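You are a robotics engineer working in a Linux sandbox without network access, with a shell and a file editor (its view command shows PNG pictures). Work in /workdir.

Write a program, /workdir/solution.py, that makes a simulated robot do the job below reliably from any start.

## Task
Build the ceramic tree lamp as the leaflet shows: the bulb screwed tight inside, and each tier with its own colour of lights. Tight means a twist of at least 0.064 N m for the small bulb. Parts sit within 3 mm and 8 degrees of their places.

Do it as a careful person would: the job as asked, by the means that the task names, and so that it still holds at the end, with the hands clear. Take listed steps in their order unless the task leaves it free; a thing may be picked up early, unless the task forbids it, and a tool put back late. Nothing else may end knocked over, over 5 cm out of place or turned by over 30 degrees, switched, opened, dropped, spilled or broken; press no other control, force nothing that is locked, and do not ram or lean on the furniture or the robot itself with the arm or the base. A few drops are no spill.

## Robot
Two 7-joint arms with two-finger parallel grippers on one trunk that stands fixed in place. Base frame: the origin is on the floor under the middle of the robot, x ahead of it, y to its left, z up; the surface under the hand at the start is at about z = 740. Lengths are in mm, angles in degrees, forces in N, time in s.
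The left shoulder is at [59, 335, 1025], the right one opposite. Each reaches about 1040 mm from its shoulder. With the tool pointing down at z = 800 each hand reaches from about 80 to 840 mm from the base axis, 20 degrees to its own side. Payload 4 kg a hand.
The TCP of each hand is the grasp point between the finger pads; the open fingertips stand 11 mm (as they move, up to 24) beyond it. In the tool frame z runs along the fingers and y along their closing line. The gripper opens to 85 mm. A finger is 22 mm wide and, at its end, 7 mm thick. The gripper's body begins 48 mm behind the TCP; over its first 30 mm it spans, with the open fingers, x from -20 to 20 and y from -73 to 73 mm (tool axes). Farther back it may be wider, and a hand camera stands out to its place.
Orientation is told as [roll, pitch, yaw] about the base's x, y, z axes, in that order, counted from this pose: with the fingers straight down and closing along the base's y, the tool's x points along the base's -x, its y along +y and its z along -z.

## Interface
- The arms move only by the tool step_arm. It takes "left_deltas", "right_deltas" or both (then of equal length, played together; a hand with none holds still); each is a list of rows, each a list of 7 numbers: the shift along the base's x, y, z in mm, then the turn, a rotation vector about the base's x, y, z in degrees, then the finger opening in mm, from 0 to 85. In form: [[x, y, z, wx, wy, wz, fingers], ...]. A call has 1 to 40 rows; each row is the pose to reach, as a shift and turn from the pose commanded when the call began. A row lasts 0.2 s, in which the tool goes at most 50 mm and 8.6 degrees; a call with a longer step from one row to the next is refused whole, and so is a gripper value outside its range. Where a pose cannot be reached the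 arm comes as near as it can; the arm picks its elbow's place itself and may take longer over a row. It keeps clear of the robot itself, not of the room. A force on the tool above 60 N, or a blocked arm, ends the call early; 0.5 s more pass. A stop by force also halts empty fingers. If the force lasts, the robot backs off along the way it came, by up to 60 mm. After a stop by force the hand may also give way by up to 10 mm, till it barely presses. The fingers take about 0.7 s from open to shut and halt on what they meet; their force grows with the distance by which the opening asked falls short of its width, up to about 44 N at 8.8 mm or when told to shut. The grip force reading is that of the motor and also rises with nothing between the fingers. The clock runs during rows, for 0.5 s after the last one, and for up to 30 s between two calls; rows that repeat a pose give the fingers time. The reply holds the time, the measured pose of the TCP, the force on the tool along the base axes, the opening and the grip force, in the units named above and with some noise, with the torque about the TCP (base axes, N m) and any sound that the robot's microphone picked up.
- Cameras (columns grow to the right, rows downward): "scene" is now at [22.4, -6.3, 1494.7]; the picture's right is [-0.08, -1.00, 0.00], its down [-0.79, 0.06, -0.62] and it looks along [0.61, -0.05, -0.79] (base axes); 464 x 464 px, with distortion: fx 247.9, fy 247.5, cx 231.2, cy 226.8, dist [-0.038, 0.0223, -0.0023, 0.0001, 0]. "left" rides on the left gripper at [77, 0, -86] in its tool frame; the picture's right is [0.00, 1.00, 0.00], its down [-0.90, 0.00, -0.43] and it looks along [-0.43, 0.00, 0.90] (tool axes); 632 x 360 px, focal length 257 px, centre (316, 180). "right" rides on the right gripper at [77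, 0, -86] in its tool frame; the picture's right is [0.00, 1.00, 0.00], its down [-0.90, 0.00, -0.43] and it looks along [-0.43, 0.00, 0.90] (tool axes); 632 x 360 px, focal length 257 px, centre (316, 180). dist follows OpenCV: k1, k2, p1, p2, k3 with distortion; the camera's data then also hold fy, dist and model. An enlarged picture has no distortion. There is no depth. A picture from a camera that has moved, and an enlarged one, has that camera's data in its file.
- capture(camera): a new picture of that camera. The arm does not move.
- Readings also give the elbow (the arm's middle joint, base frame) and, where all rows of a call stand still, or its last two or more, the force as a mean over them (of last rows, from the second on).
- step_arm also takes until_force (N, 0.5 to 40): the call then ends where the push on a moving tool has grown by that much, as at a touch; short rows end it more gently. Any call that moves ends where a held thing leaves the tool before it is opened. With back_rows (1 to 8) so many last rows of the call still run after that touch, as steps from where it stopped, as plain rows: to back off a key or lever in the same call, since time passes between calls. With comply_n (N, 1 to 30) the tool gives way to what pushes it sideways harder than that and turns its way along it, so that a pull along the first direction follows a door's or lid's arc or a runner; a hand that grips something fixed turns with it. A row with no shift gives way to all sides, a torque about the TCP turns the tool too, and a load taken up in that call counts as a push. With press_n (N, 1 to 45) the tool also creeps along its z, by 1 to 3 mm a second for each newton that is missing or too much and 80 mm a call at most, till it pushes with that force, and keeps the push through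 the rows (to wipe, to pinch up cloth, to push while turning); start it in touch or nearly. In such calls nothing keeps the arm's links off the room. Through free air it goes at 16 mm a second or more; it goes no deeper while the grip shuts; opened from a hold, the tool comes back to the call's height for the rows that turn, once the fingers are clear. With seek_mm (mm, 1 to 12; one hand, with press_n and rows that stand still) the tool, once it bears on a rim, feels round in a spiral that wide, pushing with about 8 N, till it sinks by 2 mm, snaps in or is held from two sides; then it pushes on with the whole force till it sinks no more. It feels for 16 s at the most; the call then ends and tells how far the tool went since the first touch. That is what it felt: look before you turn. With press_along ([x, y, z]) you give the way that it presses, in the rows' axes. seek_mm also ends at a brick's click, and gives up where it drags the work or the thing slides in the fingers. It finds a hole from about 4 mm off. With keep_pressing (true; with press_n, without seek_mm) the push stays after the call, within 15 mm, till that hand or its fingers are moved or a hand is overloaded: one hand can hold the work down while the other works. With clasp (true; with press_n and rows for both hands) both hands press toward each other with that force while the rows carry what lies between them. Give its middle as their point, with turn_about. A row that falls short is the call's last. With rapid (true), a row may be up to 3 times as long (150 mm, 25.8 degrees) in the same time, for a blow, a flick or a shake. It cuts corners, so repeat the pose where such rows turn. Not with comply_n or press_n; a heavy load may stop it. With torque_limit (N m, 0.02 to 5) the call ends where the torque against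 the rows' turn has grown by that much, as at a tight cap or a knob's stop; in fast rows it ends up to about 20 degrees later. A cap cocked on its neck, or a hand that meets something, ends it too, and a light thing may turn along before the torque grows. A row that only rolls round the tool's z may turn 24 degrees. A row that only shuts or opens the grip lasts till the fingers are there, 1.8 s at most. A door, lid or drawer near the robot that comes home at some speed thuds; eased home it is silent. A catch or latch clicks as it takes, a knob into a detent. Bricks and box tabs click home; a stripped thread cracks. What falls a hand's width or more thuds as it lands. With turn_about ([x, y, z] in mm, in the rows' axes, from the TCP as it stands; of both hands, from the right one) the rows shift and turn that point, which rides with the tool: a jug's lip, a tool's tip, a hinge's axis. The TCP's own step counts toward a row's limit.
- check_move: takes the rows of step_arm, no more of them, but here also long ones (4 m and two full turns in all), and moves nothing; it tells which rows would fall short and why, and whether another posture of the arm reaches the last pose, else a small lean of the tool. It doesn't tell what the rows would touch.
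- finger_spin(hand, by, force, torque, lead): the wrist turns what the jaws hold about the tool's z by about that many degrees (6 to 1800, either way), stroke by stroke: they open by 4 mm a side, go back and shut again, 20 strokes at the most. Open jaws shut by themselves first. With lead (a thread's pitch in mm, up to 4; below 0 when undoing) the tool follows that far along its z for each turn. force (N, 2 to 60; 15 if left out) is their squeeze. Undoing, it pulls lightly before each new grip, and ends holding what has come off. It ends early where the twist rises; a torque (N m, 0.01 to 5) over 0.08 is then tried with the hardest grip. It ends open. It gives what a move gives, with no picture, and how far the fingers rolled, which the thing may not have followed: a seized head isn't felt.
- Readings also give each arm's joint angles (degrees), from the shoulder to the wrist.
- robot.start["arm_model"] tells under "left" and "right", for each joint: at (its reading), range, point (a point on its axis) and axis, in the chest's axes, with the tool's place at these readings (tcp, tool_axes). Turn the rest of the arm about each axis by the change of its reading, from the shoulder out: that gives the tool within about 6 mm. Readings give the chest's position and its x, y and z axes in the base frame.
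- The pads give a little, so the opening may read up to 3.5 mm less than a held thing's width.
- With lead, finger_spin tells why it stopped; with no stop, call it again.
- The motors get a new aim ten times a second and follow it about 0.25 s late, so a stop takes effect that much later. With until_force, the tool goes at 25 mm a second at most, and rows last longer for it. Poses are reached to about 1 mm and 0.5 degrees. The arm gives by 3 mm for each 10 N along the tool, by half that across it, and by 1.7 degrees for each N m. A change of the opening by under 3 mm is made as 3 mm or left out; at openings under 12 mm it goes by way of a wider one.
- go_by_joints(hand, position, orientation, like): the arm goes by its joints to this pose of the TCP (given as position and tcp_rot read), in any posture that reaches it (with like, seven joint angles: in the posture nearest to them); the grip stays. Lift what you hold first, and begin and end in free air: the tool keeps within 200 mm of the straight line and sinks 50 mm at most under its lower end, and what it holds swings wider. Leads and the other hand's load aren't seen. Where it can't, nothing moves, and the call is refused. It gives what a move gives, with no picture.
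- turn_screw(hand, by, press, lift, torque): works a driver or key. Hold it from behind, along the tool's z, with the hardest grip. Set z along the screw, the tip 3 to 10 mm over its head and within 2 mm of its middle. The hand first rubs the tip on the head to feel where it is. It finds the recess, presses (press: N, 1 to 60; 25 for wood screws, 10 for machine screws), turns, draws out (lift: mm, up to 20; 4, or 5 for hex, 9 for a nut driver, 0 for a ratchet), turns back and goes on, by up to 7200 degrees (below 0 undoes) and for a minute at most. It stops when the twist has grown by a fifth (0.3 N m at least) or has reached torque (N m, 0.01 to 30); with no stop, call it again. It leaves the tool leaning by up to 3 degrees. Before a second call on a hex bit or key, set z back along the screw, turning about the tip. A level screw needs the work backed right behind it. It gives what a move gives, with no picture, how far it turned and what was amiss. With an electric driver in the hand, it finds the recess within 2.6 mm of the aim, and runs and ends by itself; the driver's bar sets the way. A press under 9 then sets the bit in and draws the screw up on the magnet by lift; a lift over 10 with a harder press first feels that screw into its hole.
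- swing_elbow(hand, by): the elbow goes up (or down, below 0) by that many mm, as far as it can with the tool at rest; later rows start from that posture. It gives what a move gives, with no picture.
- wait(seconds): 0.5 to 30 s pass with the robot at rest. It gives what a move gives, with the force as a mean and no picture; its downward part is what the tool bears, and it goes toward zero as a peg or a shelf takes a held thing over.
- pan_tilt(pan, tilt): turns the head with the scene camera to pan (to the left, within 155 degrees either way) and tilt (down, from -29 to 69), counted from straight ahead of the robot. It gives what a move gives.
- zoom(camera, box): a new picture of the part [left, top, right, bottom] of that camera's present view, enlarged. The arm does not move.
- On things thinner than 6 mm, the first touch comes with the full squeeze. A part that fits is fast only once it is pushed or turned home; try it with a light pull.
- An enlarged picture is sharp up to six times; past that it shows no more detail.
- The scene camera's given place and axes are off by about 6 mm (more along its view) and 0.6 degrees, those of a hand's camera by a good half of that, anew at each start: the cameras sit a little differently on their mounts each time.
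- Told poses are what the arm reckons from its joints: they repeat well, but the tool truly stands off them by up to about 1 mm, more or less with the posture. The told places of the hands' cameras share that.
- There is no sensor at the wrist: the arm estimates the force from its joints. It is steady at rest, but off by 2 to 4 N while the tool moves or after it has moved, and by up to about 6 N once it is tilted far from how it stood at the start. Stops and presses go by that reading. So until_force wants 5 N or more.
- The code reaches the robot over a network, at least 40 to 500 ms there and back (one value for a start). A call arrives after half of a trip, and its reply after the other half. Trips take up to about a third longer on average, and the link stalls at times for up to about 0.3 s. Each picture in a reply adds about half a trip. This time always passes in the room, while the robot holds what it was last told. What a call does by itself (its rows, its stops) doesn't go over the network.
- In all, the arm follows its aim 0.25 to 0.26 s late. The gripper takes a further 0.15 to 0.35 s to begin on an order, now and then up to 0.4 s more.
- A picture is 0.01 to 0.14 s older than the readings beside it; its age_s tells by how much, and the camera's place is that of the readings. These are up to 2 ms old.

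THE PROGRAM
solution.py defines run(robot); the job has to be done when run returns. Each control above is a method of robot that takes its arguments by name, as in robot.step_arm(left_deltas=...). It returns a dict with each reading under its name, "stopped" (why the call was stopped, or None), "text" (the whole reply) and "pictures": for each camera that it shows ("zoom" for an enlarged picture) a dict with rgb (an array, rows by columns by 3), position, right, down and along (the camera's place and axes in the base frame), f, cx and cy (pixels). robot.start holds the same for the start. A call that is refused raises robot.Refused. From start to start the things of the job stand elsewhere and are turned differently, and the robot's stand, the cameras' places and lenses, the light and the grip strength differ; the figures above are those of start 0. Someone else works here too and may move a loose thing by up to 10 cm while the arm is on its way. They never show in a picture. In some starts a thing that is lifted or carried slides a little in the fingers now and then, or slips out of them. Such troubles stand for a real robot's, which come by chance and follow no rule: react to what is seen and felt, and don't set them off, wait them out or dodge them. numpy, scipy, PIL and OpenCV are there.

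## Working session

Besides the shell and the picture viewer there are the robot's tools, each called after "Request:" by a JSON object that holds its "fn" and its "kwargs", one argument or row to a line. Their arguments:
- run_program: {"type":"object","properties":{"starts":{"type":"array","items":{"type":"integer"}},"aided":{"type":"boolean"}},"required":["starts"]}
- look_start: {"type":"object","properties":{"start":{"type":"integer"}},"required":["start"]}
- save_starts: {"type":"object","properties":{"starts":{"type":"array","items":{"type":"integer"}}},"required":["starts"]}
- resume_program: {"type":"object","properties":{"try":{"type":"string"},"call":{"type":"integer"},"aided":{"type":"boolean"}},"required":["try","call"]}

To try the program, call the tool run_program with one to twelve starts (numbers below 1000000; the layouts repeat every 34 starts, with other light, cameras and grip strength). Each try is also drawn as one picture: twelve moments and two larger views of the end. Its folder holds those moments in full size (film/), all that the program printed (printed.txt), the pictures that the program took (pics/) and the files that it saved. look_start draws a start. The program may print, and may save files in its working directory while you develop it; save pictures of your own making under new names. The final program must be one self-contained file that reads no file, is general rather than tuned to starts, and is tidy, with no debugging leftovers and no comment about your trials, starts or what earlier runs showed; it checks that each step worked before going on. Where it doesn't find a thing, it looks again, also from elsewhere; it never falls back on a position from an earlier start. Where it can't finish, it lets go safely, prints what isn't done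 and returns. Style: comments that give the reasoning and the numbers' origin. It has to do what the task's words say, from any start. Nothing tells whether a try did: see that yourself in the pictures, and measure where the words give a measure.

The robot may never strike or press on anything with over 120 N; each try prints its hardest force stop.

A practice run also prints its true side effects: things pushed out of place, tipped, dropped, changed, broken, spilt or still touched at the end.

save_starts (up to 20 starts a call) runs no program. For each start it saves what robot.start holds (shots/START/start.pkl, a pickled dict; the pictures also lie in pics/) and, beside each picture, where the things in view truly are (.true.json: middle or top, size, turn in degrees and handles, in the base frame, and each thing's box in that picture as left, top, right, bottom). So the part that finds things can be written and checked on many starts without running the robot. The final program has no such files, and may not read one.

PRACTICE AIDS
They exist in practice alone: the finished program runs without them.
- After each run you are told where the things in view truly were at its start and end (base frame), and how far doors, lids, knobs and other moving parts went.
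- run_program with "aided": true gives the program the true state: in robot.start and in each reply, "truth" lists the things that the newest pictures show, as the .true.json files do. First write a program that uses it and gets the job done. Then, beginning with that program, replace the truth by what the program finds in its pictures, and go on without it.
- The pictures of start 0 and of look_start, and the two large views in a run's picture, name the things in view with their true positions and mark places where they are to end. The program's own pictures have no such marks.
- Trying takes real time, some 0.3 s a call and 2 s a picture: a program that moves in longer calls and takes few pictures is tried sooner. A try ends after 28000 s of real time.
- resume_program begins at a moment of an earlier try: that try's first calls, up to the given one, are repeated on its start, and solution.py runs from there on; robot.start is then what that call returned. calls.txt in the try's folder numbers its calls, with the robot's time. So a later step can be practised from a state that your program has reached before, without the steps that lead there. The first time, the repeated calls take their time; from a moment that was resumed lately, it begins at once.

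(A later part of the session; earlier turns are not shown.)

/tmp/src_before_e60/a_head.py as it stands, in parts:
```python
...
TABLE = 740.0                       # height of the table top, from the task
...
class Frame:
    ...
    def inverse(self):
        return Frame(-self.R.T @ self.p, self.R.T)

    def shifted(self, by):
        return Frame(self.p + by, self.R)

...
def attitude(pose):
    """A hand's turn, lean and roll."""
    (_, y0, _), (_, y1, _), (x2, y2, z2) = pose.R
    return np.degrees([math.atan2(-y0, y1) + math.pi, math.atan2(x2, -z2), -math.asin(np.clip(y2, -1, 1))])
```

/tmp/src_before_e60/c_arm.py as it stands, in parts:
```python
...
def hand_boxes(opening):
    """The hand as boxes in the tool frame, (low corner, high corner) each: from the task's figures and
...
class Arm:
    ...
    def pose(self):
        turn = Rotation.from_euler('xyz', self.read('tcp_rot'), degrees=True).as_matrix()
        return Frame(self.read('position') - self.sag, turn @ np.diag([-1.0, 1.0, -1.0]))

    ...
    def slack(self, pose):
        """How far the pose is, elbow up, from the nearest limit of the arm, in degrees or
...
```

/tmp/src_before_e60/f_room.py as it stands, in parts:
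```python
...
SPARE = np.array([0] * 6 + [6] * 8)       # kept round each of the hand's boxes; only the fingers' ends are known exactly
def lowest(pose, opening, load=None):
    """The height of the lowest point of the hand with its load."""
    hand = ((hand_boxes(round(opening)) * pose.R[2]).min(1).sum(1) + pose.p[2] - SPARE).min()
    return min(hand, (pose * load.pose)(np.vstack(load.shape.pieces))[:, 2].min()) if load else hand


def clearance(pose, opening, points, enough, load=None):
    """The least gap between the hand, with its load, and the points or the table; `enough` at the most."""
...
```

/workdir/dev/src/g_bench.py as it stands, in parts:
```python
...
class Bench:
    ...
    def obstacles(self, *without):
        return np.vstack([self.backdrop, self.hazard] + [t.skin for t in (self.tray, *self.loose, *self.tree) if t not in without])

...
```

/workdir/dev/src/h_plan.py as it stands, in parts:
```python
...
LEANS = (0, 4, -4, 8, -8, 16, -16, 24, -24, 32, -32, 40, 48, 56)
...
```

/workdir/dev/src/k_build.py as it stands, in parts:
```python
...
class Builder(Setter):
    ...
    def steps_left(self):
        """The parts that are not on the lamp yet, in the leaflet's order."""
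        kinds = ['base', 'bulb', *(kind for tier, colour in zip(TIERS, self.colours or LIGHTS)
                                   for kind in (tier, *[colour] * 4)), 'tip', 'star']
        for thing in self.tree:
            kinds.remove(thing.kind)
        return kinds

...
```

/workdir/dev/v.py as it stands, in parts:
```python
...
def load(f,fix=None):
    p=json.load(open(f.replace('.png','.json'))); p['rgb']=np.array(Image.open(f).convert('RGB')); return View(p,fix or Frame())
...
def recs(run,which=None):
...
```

```bash
cd /workdir/dev; cat > t76.py <<'EOF'
from t70 import *
def boxgaps(pose,opening,points):
    b=hand_boxes(round(opening)); loc=pose.inverse()(points)[:,None]
    out=np.maximum(np.maximum(b[:,0]-loc,loc-b[:,1]),0); return (np.sqrt((out**2).sum(2).min(0))-SPARE).round(1)
for run in sys.argv[1:]:
    run='031_start'+run; D=pickle.load(open(f'/workdir/runs/{run}/recs.pkl','rb'))['recs']; n=[d['n'] for d in D if d['tag']=='over'][-1]
    B=next(recs(run,[n])).B
    k=B.steps_left()[0]; t=[x for x in B.loose if x.kind==k][0]; pts=B.obstacles(t); pts=pts[norm_(pts-t.middle)<450] if 0 else pts
    res=[]
    for lean in LEANS+(-40,-48,-56,64):
      for arm in B.arms:
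        for g,w,c in (pinches if t.lying else grasps)(t,lean):
            sl=min(arm.slack(x) for x in (g,g.shifted(-45*g.R[:,2])))
            if sl>-12: res.append((round(min(clearance(g,w+5,pts,3),sl/2+2),1),round(sl),arm.side,lean,round(w),np.round(attitude(g)),g))
    res.sort(key=lambda r:-r[0])
    print(run)
    for r in res[:3]: print('  ',r[:-1],round(lowest(r[-1],r[4]+5)-TABLE,1),boxgaps(r[-1],r[4]+5,pts)[::1].clip(-9,9))
EOF
python3 t76.py 387 396 393 392 397 | sed 's/np.float64//g;s/array//'
```

```text
031_start387
   ((0.4), 25, 'left', 40, 33, ([360.,  40.,  -0.])) 2.2 [1.6 3.9 3.1 9.  5.1 2.5 4.9 0.4 9.  9.  9.  9.  9.  9. ]
   ((0.3), 15, 'left', 40, 36, ([345.,  40.,  -0.])) 2.1 [5.7 2.3 8.9 3.6 9.  5.7 8.1 0.3 9.  9.  9.  9.  9.  9. ]
   ((0.0), 33, 'left', 32, 33, ([360.,  32.,  -0.])) 2.2 [0.  3.3 1.6 8.  1.6 4.9 1.9 4.9 9.  9.  9.  9.  9.  9. ]
031_start396
   ((0.4), 26, 'right', 40, 33, ([359.,  40.,  -0.])) 2.2 [3.6 2.4 6.4 3.7 7.  5.9 0.4 0.4 9.  9.  9.  9.  9.  9. ]
   ((0.4), 26, 'right', -40, 33, ([179., -40.,  -0.])) 2.2 [2.4 3.6 3.7 6.4 5.9 7.  0.4 0.4 9.  9.  8.2 9.  9.  9. ]
   ((0.0), 32, 'right', 32, 33, ([359.,  32.,  -0.])) 2.2 [0.9 0.  5.1 2.8 3.8 2.5 3.3 0.1 9.  9.  9.  9.  9.  9. ]
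031_start393
   ((-3.5), -5, 'right', -4, 33, ([28., -4., -0.])) 1.6 [ 7.   9.   9.   9.   9.   9.  -2.8  1.1 -1.1 -3.5  9.   9.   9.   0.5]
   ((-3.5), -2, 'right', -4, 36, ([43., -4., -0.])) 1.5 [ 9.   7.5  9.   9.   9.   9.   0.5 -3.5 -3.4  3.5  9.   9.   9.  -1.8]
   ((-6.0), 19, 'right', 0, 13, ([148.,   0.,  -0.])) 2.4 [ 9.   0.   9.   9.   9.   0.   9.  -6.  -6.  -6.   9.   9.  -2.4  9. ]
031_start392
   ((-0.2), 34, 'right', 0, 20, ([12.,  0., -0.])) 2.3 [ 9.   9.   9.   9.   9.   9.  -0.2  0.6  9.   0.5  9.   9.   9.   9. ]
   ((-0.4), 24, 'right', 8, 36, ([117.,   8.,  -0.])) 0.9 [ 9.   9.   9.   9.   9.   9.   6.  -0.4  7.1  3.8  4.7  9.   9.   4. ]
   ((-1.4), -3, 'right', 8, 33, ([162.,   8.,  -0.])) 1.0 [ 9.   9.   9.   9.   9.   9.   9.   0.8  9.   2.8 -1.4  9.   9.   6.5]
031_start397
   (3, 23, 'left', 48, 40, ([320.,  26., -49.])) 57.9 [9. 9. 9. 9. 9. 9. 9. 9. 9. 9. 9. 9. 9. 9.]
   (3, 23, 'left', 48, 40, ([320.,  26., -49.])) 59.1 [9. 9. 9. 9. 9. 9. 9. 9. 9. 9. 9. 9. 9. 9.]
   (3, 23, 'left', 48, 40, ([320.,  26., -49.])) 60.3 [9. 9. 9. 9. 9. 9. 9. 9. 9. 9. 9. 9. 9. 9.]
```

```bash
cd /workdir; ls; ls dev dev/src; wc -l dev/src/*; cat dev/build.sh
```

```text
__pycache__
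dev
pics
runs
shots
solution.py
start0
dev:
P9.pkl
build.sh
bulbviews.pkl
cl.sh
dbg.py
drop.py
drop1.py
drop2.py
e1.py
e10.py
e11.py
e2.py
e3.py
e4.py
e5.py
e50.py
e51.py
e52.py
e53.py
e54.py
e55.py
e56.py
e57.py
e58.py
e59.py
e6.py
e60.py
e61.py
e62.py
e63.py
e64.py
e65.py
e7.py
e8.py
e9.py
ed.py
last_dev_solution.py
lay0.pkl
lay11.pkl
lay2.pkl
lay3.pkl
lay33.pkl
lay49.pkl
lay56.pkl
lay9.pkl
lib0.py
lobes.py
mont.py
p.py
res.sh
sheet.py
sheet0.png
sheet1.png
sheet2.png
slides.py
sr.py
src
stats.py
sum.py
t1.py
t10.py
t11.py
t12.py
t13.py
t14.py
t15.py
t16.py
t17.py
t18.py
t19.py
t2.py
t20.py
t21.py
t22.py
t23.py
t24.py
t25.py
t3.py
t30.py
t31.py
t32.py
t33.py
t34.py
t35.py
t36.py
t37.py
t38.py
t39.py
t4.py
t40.py
t41.py
t42.py
t43.py
t44.py
t45.py
t5.py
t50.py
t51.py
t52.py
t53.py
t54.py
t55.py
t56.py
t57.py
t58.py
t59.py
t6.py
t60.py
t61.py
t62.py
t63.py
t64.py
t65.py
t66.py
t67.py
t68.py
t69.py
t7.py
t70.py
t71.py
t72.py
t73.py
t74.py
t75.py
t76.py
t8.py
t9.py
u.py
v.py
z.png
z2.png

dev/src:
a_head.py
b_view.py
c_arm.py
d_parts.py
e_find.py
f_room.py
g_bench.py
h_plan.py
i_hands.py
j_put.py
k_build.py
   116 dev/src/a_head.py
   269 dev/src/b_view.py
   221 dev/src/c_arm.py
   126 dev/src/d_parts.py
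   275 dev/src/e_find.py
   111 dev/src/f_room.py
   271 dev/src/g_bench.py
   148 dev/src/h_plan.py
   162 dev/src/i_hands.py
   220 dev/src/j_put.py
   305 dev/src/k_build.py
  2224 total
#!/bin/bash
# build.sh            -> dev build (with #D lines and dbg.py) ; build.sh final -> clean build ; other args are appended
cd /workdir
if [ "$1" = final ]; then cat dev/src/*.py | grep -v '  #D$' > solution.py; else cat dev/src/*.py dev/dbg.py "$@" > solution.py; fi
python3 -m py_compile solution.py
```

```bash
cd /workdir; cat dev/src/a_head.py dev/src/c_arm.py dev/src/d_parts.py
```

```text
"""Builds the ceramic tree lamp.  Lengths are in mm, angles in degrees, forces in N."""
import collections
import contextlib
import functools
import itertools
import math

import cv2
import numpy as np
from scipy.optimize import least_squares
from scipy.spatial import ConvexHull, KDTree
from scipy.spatial.distance import cdist
from scipy.spatial.transform import Rotation

TABLE = 740.0                       # height of the table top, from the task
UP = np.array([0.0, 0.0, 1.0])


class Trouble(Exception):
    """A step did not work out."""


class NoWay(Trouble):
    """No free way was found; nothing has moved."""


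class Stuck(Trouble):
    """A part does not go home."""


# ---------------------------------------------------------------- geometry

def about(axis, angle):
    """The matrix of a turn about one of the axes 'x', 'y', 'z'."""
    c, s = math.cos(math.radians(angle)), math.sin(math.radians(angle))
    return np.array({'x': [[1, 0, 0], [0, c, -s], [0, s, c]],
                     'y': [[c, 0, s], [0, 1, 0], [-s, 0, c]],
                     'z': [[c, -s, 0], [s, c, 0], [0, 0, 1]]}[axis])


def turned(vector):
    return Rotation.from_rotvec(vector, degrees=True).as_matrix()


def wrap(angle, period=360.0):
    return (angle + period / 2) % period - period / 2


def bearing(v):
    return math.degrees(math.atan2(v[1], v[0]))


def heading(angle):
    return about('z', angle)[:, 0]


def norm(v):
    return float(np.linalg.norm(v))


def unit(v):
    return v / max(norm(v), 1e-9)


def angle_between(a, b):
    return math.degrees(math.acos(min(1.0, max(-1.0, float(unit(a) @ unit(b))))))


def circle(radius, z=0.0, count=24, x=0.0, y=0.0):
    a = np.linspace(0, 2 * np.pi, count, endpoint=False)
    return np.c_[x + radius * np.cos(a), y + radius * np.sin(a), np.full(count, float(z))]


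class Frame:
    """A place p and axes R (as columns); frame(points) maps points out of the frame."""

    def __init__(self, p=(0, 0, 0), R=None):
        self.p = np.array(p, float)
        self.R = np.eye(3) if R is None else np.array(R, float)

    def __call__(self, points):
        return np.asarray(points, float) @ self.R.T + self.p

    def __mul__(self, other):
        return Frame(self(other.p), self.R @ other.R)

    def inverse(self):
        return Frame(-self.R.T @ self.p, self.R.T)

    def shifted(self, by):
        return Frame(self.p + by, self.R)

    @property
    def yaw(self):
        return bearing(self.R[:, 0])

    @property
    def tilt(self):
        return angle_between(self.R[:, 2], UP)


def standing(p, yaw=0.0):
    return Frame(p, about('z', yaw))


def tool_pose(p, turn, lean=0.0, roll=0.0):
    """A hand with its camera on the side `turn`.  The fingers point away from straight
    down by `lean` towards that side, and their closing line is off the level by `roll`."""
    return Frame(p, about('z', turn) @ about('x', roll) @ about('y', -lean) @ np.diag([1.0, -1.0, -1.0]))


def attitude(pose):
    """A hand's turn, lean and roll."""
    (_, y0, _), (_, y1, _), (x2, y2, z2) = pose.R
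    return np.degrees([math.atan2(-y0, y1) + math.pi, math.atan2(x2, -z2), -math.asin(np.clip(y2, -1, 1))])


# ---------------------------------------------------------------- the arms

UPPER_ARM, FOREARM, HAND_LENGTH = 420.8, 314.4, 309.3       # from robot.start["arm_model"]
# The hand camera in the tool frame, as the task gives it (columns: right, down, along).
CAMERA = Frame([77, 0, -86], np.array([[0, 1, 0], [-0.9028, 0, -0.43], [-0.43, 0, 0.9028]]).T)
PICTURE = (632, 360)
STANDOFF = 45.0                     # the hand looks at a part from this far back along its fingers


def fingertips(opening):
    """How far the fingertips stand beyond the TCP: 11 when open, 24 when shut (57 mm links)."""
    return math.sqrt(57.2 ** 2 - (opening / 2 - 5.4) ** 2) - 32.5


@functools.cache
def hand_boxes(opening):
    """The hand as boxes in the tool frame, (low corner, high corner) each: from the task's figures and
    from pictures by the other hand.  The first six are the fingers' ends; the pads have round corners."""
    w, tip = opening / 2, fingertips(opening)
    finger = [(-11, 11, w, w + 7.5, tip - 37.5, tip - 2.5), (-8, 8, w, w + 7.5, tip - 6, tip),
              (-7.5, 7.5, w, w + 14, tip - 45, tip - 6), (-20, 20, w, w + 36, -48, tip - 39)]
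    boxes = [box for x0, x1, y0, y1, z0, z1 in finger for box in ((x0, x1, y0, y1, z0, z1), (x0, x1, -y1, -y0, z0, z1))]
    boxes += [(-20, 20, -min(73, w + 42), min(73, w + 42), -100, -48),      # body
              (-46, 46, -46, 46, -355, -85),                                # wrist
              (65, 97, -15, 15, -116, -76), (30, 70, -15, 15, -130, -95),   # camera and its bracket
              (35, 85, -47, 47, -200, -126), (-52, -30, -25, 25, -127, -83)]
    return np.array(boxes, float).reshape(-1, 3, 2).transpose(0, 2, 1)


def box_corners(boxes):
    return np.array([block(*box.T.ravel()) for box in boxes])


class Link:
    """The robot, with its newest readings."""

    def __init__(self, robot):
        self.robot = robot
        self.readings = dict(robot.start)

    def call(self, control, **arguments):
        try:
            reply = getattr(self.robot, control)(**arguments)
        except self.robot.Refused as refusal:
            raise Trouble(f'{control} was refused: {refusal}') from refusal
        self.readings.update(reply)
        return reply


class Arm:
    def __init__(self, link, side):
        self.link, self.side = link, side
        self.sign = 1 if side == 'left' else -1
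        self.shoulder = np.array([59.0, 335.0 * self.sign, 1025.0])
        self.sag = np.zeros(3)              # told place less true place; see calibrate()
        self.aim = self.pose                # rows count from the commanded pose
        self.grip = 85.0
        self.focal = link.robot.start['pictures'][side]['f']
        self.fix = Frame()                  # true camera in the told one; see calibrate()
        self.white = None                   # the camera's colour cast, known once it is calibrated
        self.load = None                    # the thing in the fingers, with its pose in the tool frame
        self.lift_axes = np.eye(3)          # ahead, left and up, in the tool frame, when that was lifted
        self.lost = None                    # one that has slipped out, where it was last held

    def read(self, name):
        return np.array(self.link.readings[f'{self.side}_{name}'], float)

    @property
    def pose(self):
        turn = Rotation.from_euler('xyz', self.read('tcp_rot'), degrees=True).as_matrix()
        return Frame(self.read('position') - self.sag, turn @ np.diag([-1.0, 1.0, -1.0]))

    @property
    def opening(self):
        return float(self.read('grip_width'))

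    @property
    def held(self):
        return Thing(self.load.kind, self.pose * self.load.pose)

    def outward(self, p):
        return bearing(np.asarray(p)[:2] - self.shoulder[:2])

    def elbow_for(self, wrist):
        """The elbow's highest place for this place of the wrist."""
        far, way = norm(wrist - self.shoulder), unit(wrist - self.shoulder)
        along = (UPPER_ARM ** 2 - FOREARM ** 2 + far ** 2) / (2 * far)
        height = math.sqrt(max(UPPER_ARM ** 2 - along ** 2, 1.0))
        return self.shoulder + along * way + height * unit(UP - way[2] * way)

    def slack(self, pose):
        """How far the pose is, elbow up, from the nearest limit of the arm, in degrees or
        their like; below 0 it is not to be used.  The bounds keep 10 to 20 degrees off the
        joints' ends, and off the straight wrist and the plumb upper arm, where two joints would spin."""
        wrist = pose.p - HAND_LENGTH * pose.R[:, 2]
        far = norm(wrist - self.shoulder)
        stretch = min(728 - far, (far - 275) / 2, (norm((wrist - self.shoulder)[:2]) - 150) / 2)
        if stretch < 0:
            return stretch
        elbow, out = self.elbow_for(wrist), self.outward(wrist)
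        forearm, elbow_axis = unit(wrist - elbow), heading(out + 90)
        wrist_axis = unit(np.cross(forearm, pose.R[:, 2]))
        bend = angle_between(forearm, pose.R[:, 2])
        return min(stretch, 107 - bend, bend - 12, (105 - angle_between(elbow_axis, wrist_axis)) / 2,
                   155 - angle_between(wrist_axis, -pose.R[:, 1]), 2 * (82 - angle_between(elbow - self.shoulder, heading(out))))

    def between(self, a, b, fineness=1):
        """Poses from a to b, a row (or a part of one) apart.  The camera never swings through the side that
        faces the shoulder, where the last joint has its ends."""
        ends = []
        for pose in (a, b):
            turn, lean, roll = attitude(pose)
            out = self.outward(pose.p - HAND_LENGTH * pose.R[:, 2])
            ends.append(np.r_[pose.p, out + wrap(turn - out), lean, roll])
        step = ends[1] - ends[0]
        count = max(1, math.ceil(fineness * max(norm(step[:3]) / 36, norm(step[3:]) / 7)))
        rows = [ends[0] + step * i / count for i in range(1, count)]
        return [tool_pose(r[:3], *r[3:]) for r in rows] + [b]

    def rows(self, poses):
        return [[*map(float, pose.p - self.aim.p),
                 *map(float, Rotation.from_matrix(pose.R @ self.aim.R.T).as_rotvec(degrees=True)),
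                 float(self.grip)] for pose in poses]

    def step(self, poses, **options):
        """One call of step_arm.  Returns why it was stopped, or None."""
        reply = self.link.call('step_arm', **{self.side + '_deltas': self.rows(poses)}, **options)
        pose = self.pose
        on_aim = norm(pose.p - poses[-1].p) < 2.5 or 'out of reach' not in reply['text']
        self.aim = poses[-1] if on_aim and not reply['stopped'] and 'press_n' not in options else pose
        return reply['stopped'] or (None if on_aim else 'out of reach')

    def follow(self, poses):
        """Runs through the poses in free air, in calls that turn by less than 140 degrees."""
        for first in range(0, len(poses), 18):
            stopped = self.step(poses[first:first + 18])
            if stopped:
                self.rest()
                self.check_grip()
                raise Trouble(f'the {self.side} arm stopped: {stopped}')

    def go(self, pose):
        self.follow(self.between(self.aim, pose))

    def line(self, pose, row):
        """Poses on the straight way to a near pose, `row` mm apart."""
        turn = Rotation.from_matrix(pose.R @ self.aim.R.T).as_rotvec(degrees=True)
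        count = min(40, max(1, math.ceil(max(norm(pose.p - self.aim.p) / row, norm(turn) / 5))))
        return [Frame(self.aim.p + (pose.p - self.aim.p) * i / count, turned(turn * i / count) @ self.aim.R)
                for i in range(1, count + 1)]

    def fingers(self, opening):
        self.grip = opening
        self.step([self.aim])

    def check_grip(self):
        if self.load and self.opening < 3.5:        # the thinnest place on any part is 5
            self.lost, self.load = self.held, None
            raise Trouble(f'the {self.lost} has slipped out')

    def back_off(self):
        self.follow(self.line(self.aim.shifted(-STANDOFF * self.aim.R[:, 2]), 8))

    def rest(self, seconds=0.5):
        self.link.call('wait', seconds=seconds)

    def raise_elbow(self):
        """The arm lets its elbow drift; a low one would sweep the table."""
        pose = self.pose
        sunk = self.elbow_for(pose.p - HAND_LENGTH * pose.R[:, 2])[2] - self.read('elbow')[2]
        if sunk > 60:
            self.link.call('swing_elbow', hand=self.side, by=float(sunk - 15))

    def straighten(self):
        """In free air: undoes a drift of the first and third joint against each other, which would end at their stops."""
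        angles = self.read('joint angles')
        if angles[1] < 0 or abs(angles[2]) > 45:
            with contextlib.suppress(Trouble):
                self.link.call('go_by_joints', hand=self.side, position=self.read('position').tolist(),
                               orientation=self.read('tcp_rot').tolist(),
                               like=[-self.sign * self.outward(self.aim.p), 20, 0, 100, 0, 80, 0])
                self.aim = self.pose
            say('straighten', self.side, angles, self.read('joint angles'))  #D

    def is_tangled(self):
        """Whether a joint is near its end.  A straight elbow only means a long reach."""
        low, high = np.array(self.link.robot.start['arm_model'][self.side]['range']).T
        angles = self.read('joint angles')
        return bool(np.delete(np.minimum(angles - low, high - angles), 3).min() < 5)

    def unwind(self, level):
        """Rises to that level and turns the last joint to the middle of its range."""
        self.step(self.line(self.aim.shifted(UP * max(0, level - self.aim.p[2])), 30))
        turn = -self.sign * self.read('joint angles')[6]
        self.follow([self.aim * Frame(R=about('z', part)) for part in np.linspace(0, turn, 25)[1:]])

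    def camera(self, pose=None):
        return (pose or self.pose) * CAMERA * self.fix

    def pose_to_see(self, target, distance, turn, lean):
        """The pose that has the target 15 degrees above the picture's middle, clear of the fingers."""
        R = tool_pose((0, 0, 0), turn, lean).R
        return Frame(target - R @ CAMERA(distance * unit(np.array([0, -0.27, 1.0]))), R)

    def look(self, points=None):
        """A picture, enlarged to these points as far as it stays sharp; without points, the whole view."""
        box = [0, 0, *PICTURE]
        if points is not None:
            seen = self.camera().inverse()(points)
            uv = self.focal * seen[:, :2] / np.maximum(seen[:, 2:], 1) + np.array(PICTURE) / 2
            low, high = np.clip(uv.min(0), 0, PICTURE), np.clip(uv.max(0), 0, PICTURE)
            half = np.array(PICTURE) / 2 * min(1.0, max(1 / 6, *((high - low) / PICTURE)))
            middle = np.clip((low + high) / 2, half, PICTURE - half)
            box = [int(round(v)) for v in (*(middle - half), *(middle + half))]
        picture = self.link.call('zoom', camera=self.side, box=box)['pictures']['zoom']
        view = View(dict(picture, position=picture['position'] - self.sag), self.fix, 1.0 if self.white is None else self.white)
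        fingers = box_corners(hand_boxes(round(self.opening))[:8])
        view.paint(view.hidden, self.pose(fingers), 1, wider=0.012 * view.f)
        return view


# ---------------------------------------------------------------- the parts
# All sizes were measured on the parts, in pictures of the hand cameras.  A part's frame has its
# origin at the middle of its foot and z along its axis.

def lathe(*profile, x=0.0, y=0.0):
    """A round, convex piece from (height, radius) pairs."""
    return np.vstack([circle(radius, z, 20, x, y) for z, radius in profile])


def block(x0, x1, y0, y1, z0, z1):
    return np.array(list(itertools.product((x0, x1), (y0, y1), (z0, z1))), float)


def skin_of(pieces, spacing):
    """Points on the faces of convex pieces, about `spacing` apart."""
    points = []
    for piece in pieces:
        for corners in piece[ConvexHull(piece).simplices]:
            count = math.ceil(cdist(corners, corners).max() / spacing * 1.5)
            shares = np.array([(i, j, count - i - j) for i in range(count + 1) for j in range(count + 1 - i)])
            points.append(shares @ corners / count)
    points = np.vstack([*pieces, *points])
    return points[np.unique(np.round(points / spacing), axis=0, return_index=True)[1]]


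class Shape:
    """A part's colour and convex pieces.  It is held where it is `width` wide, at the height `grip`
    on its axis, with the fingertips one of `depths` beyond that point, from any of so many `sides`.
    `fallen` is how it is turned when it lies on its side; `holes` of that `bore` show from above."""

    fallen = holes = None

    def __init__(self, colour, pieces, **measures):
        self.colour, self.pieces = colour, pieces
        corners = np.vstack(pieces)
        self.height, self.radius = corners[:, 2].max(), np.hypot(*corners[:, :2].T).max()
        self.skin = skin_of(pieces, 3.5 if self.radius < 50 else 5)
        self.__dict__.update(measures)


def tier(skirt, waist, shoulder, collar, sockets, socket_yaw):
    """A tier from its outline's (height, radius) pairs.  The next part rests on the shoulder, round
    the square collar, which is 12 high.  The sockets' tops are at the (height, radius) given."""
    half, (rim, out) = collar / 2, sockets
    sockets = np.array([out * heading(socket_yaw + 90 * i) + rim * UP for i in range(4)])
    pieces = [lathe((0, skirt), (5, skirt), waist), lathe(waist, shoulder),
              block(-half, half, -half, half, shoulder[0], shoulder[0] + 12)]
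    pieces += [lathe((5, 7.5), (rim, 7.5), x=x, y=y) for x, y, _ in sockets]
    return Shape('green', pieces, shoulder=shoulder[0], sockets=sockets, holes=sockets - CHAMFER * UP, bore=HOLE,
                 width=collar, grip=shoulder[0] + 9, depths=(7, 5, 3), sides=4)


def star_point(angle):
    """One of the star's five points, with its bevel; the star's middle is 34 above its foot."""
    flat = np.array([r * heading(angle + a)[:2] for r, a in ((0, 0), (10.5, -36), (20.7, 0), (10.5, 36))])
    return np.array([(x, y * side, 34 + z) for size, y in ((1, 4.6), (0.91, 5.8)) for z, x in size * flat for side in (-1, 1)])


STEM = 11.0                         # length of the stems of the lights and of the star
HOLE = Bore(2.8)                    # the holes for them in the tiers,
TRAY_HOLE = Bore(3.0)               # in the tray,
CAP_HOLE = Bore(4.0, cap=8.2)       # and in the tip's white cap
SOCKET = Bore(10.0)                 # the bulb's socket
CHAMFER = 1.2                       # in a tier, such a hole's dark part begins this far below the rim
LIGHTS = ('red', 'yellow', 'blue')
TIERS = ('large', 'medium', 'small')
SHAPES = {
    'base': Shape('white', [lathe((0, 61), (20, 60.5), (34, 46)), block(-23, 23, -23, 23, 34, 46)], shoulder=34.0),
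    'large': tier(76, (20, 52), (48, 34), 40, (20, 70), 0),
    'medium': tier(61, (20, 40), (46, 27), 31, (20.3, 52), 45),
    'small': tier(43, (19, 25), (44, 18), 20, (20.2, 36), 0),
    'tip': Shape('green', [lathe((0, 26.5), (3, 26.5), (31, 9.3)), lathe((31, 9), (42, 8.2))],
                 holes=np.array([42 * UP]), bore=CAP_HOLE, width=18.0, grip=37, depths=(6, 4), sides=8),
    'star': Shape('yellow', [lathe((0, 2.3), (1, 2.5), (STEM, 2.5)), lathe((STEM, 5.7), (24, 5.7))]
                  + [star_point(72 * i) for i in range(5)], width=12.0, grip=34, depths=(8, 4), sides=2,
                  fallen=about('x', 90)),
    'bulb': Shape('white', [lathe((0, 3.3), (3, 6.3), (16.7, 6.3)),
                            lathe((16.7, 6.8), (24, 10.9), (45.5, 10.9), (56.4, 6.2), (59, 0.5))],
                  width=21.6, grip=35, depths=(8, 6, 4, 2), sides=24, fallen=about('y', -90)),
    **{colour: Shape(colour, [lathe((0, 2.3), (1, 2.5), (STEM, 2.5)),
                              lathe((10.5, 6.2), (20, 6.6), (24, 5.8), (29, 4.3), (33, 2.6), (37, 0.6))],
                     width=12.4, grip=19, depths=(5.5, 3.5, 2), sides=24, fallen=about('y', -90))
       for colour in LIGHTS},
    # The wooden tray has its origin in its top face, amid the twelve holes, and x towards the star.
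    'tray': Shape(None, [block(-185, 185, -44, 44, -18, 0)]),
}
TRAY_TOP = TABLE + 18
TRAY_HOLES = np.array([(43.0 * (i - 2.5), y, 0) for i in range(6) for y in (-21.5, 21.5)])
TRAY_BULB_HOLE = np.array([-158.0, 0, 0])
TRAY_STAR_HOLE = np.array([162.0, 0, 0])
STOCK = {kind: 4 if kind in LIGHTS else 1 for kind in SHAPES if kind != 'tray'}


class Thing:
    def __init__(self, kind, pose):
        self.kind, self.shape, self.pose = kind, SHAPES[kind], pose

    def __str__(self):
        return self.kind + (' light' if self.kind in LIGHTS else ' tier' if self.kind in TIERS else '')

    @property
    def lying(self):
        return self.shape.fallen is not None and self.pose.tilt > 20

    @property
    def aslant(self):
        """Whether it is a tier or the tip that leans on something."""
        return self.shape.fallen is None and self.pose.tilt > 2

    @property
    def middle(self):
        return self.pose(UP * self.shape.height / 2)

    @property
    def pieces(self):
        return [self.pose(piece) for piece in self.shape.pieces]

    @property
    def skin(self):
        return self.pose(self.shape.skin)

    @property
    def surroundings(self):
        """Points that frame the thing with some room to spare."""
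        return np.vstack([self.skin + offset for offset in 8 * np.vstack([np.eye(3), -np.eye(3)])])
```

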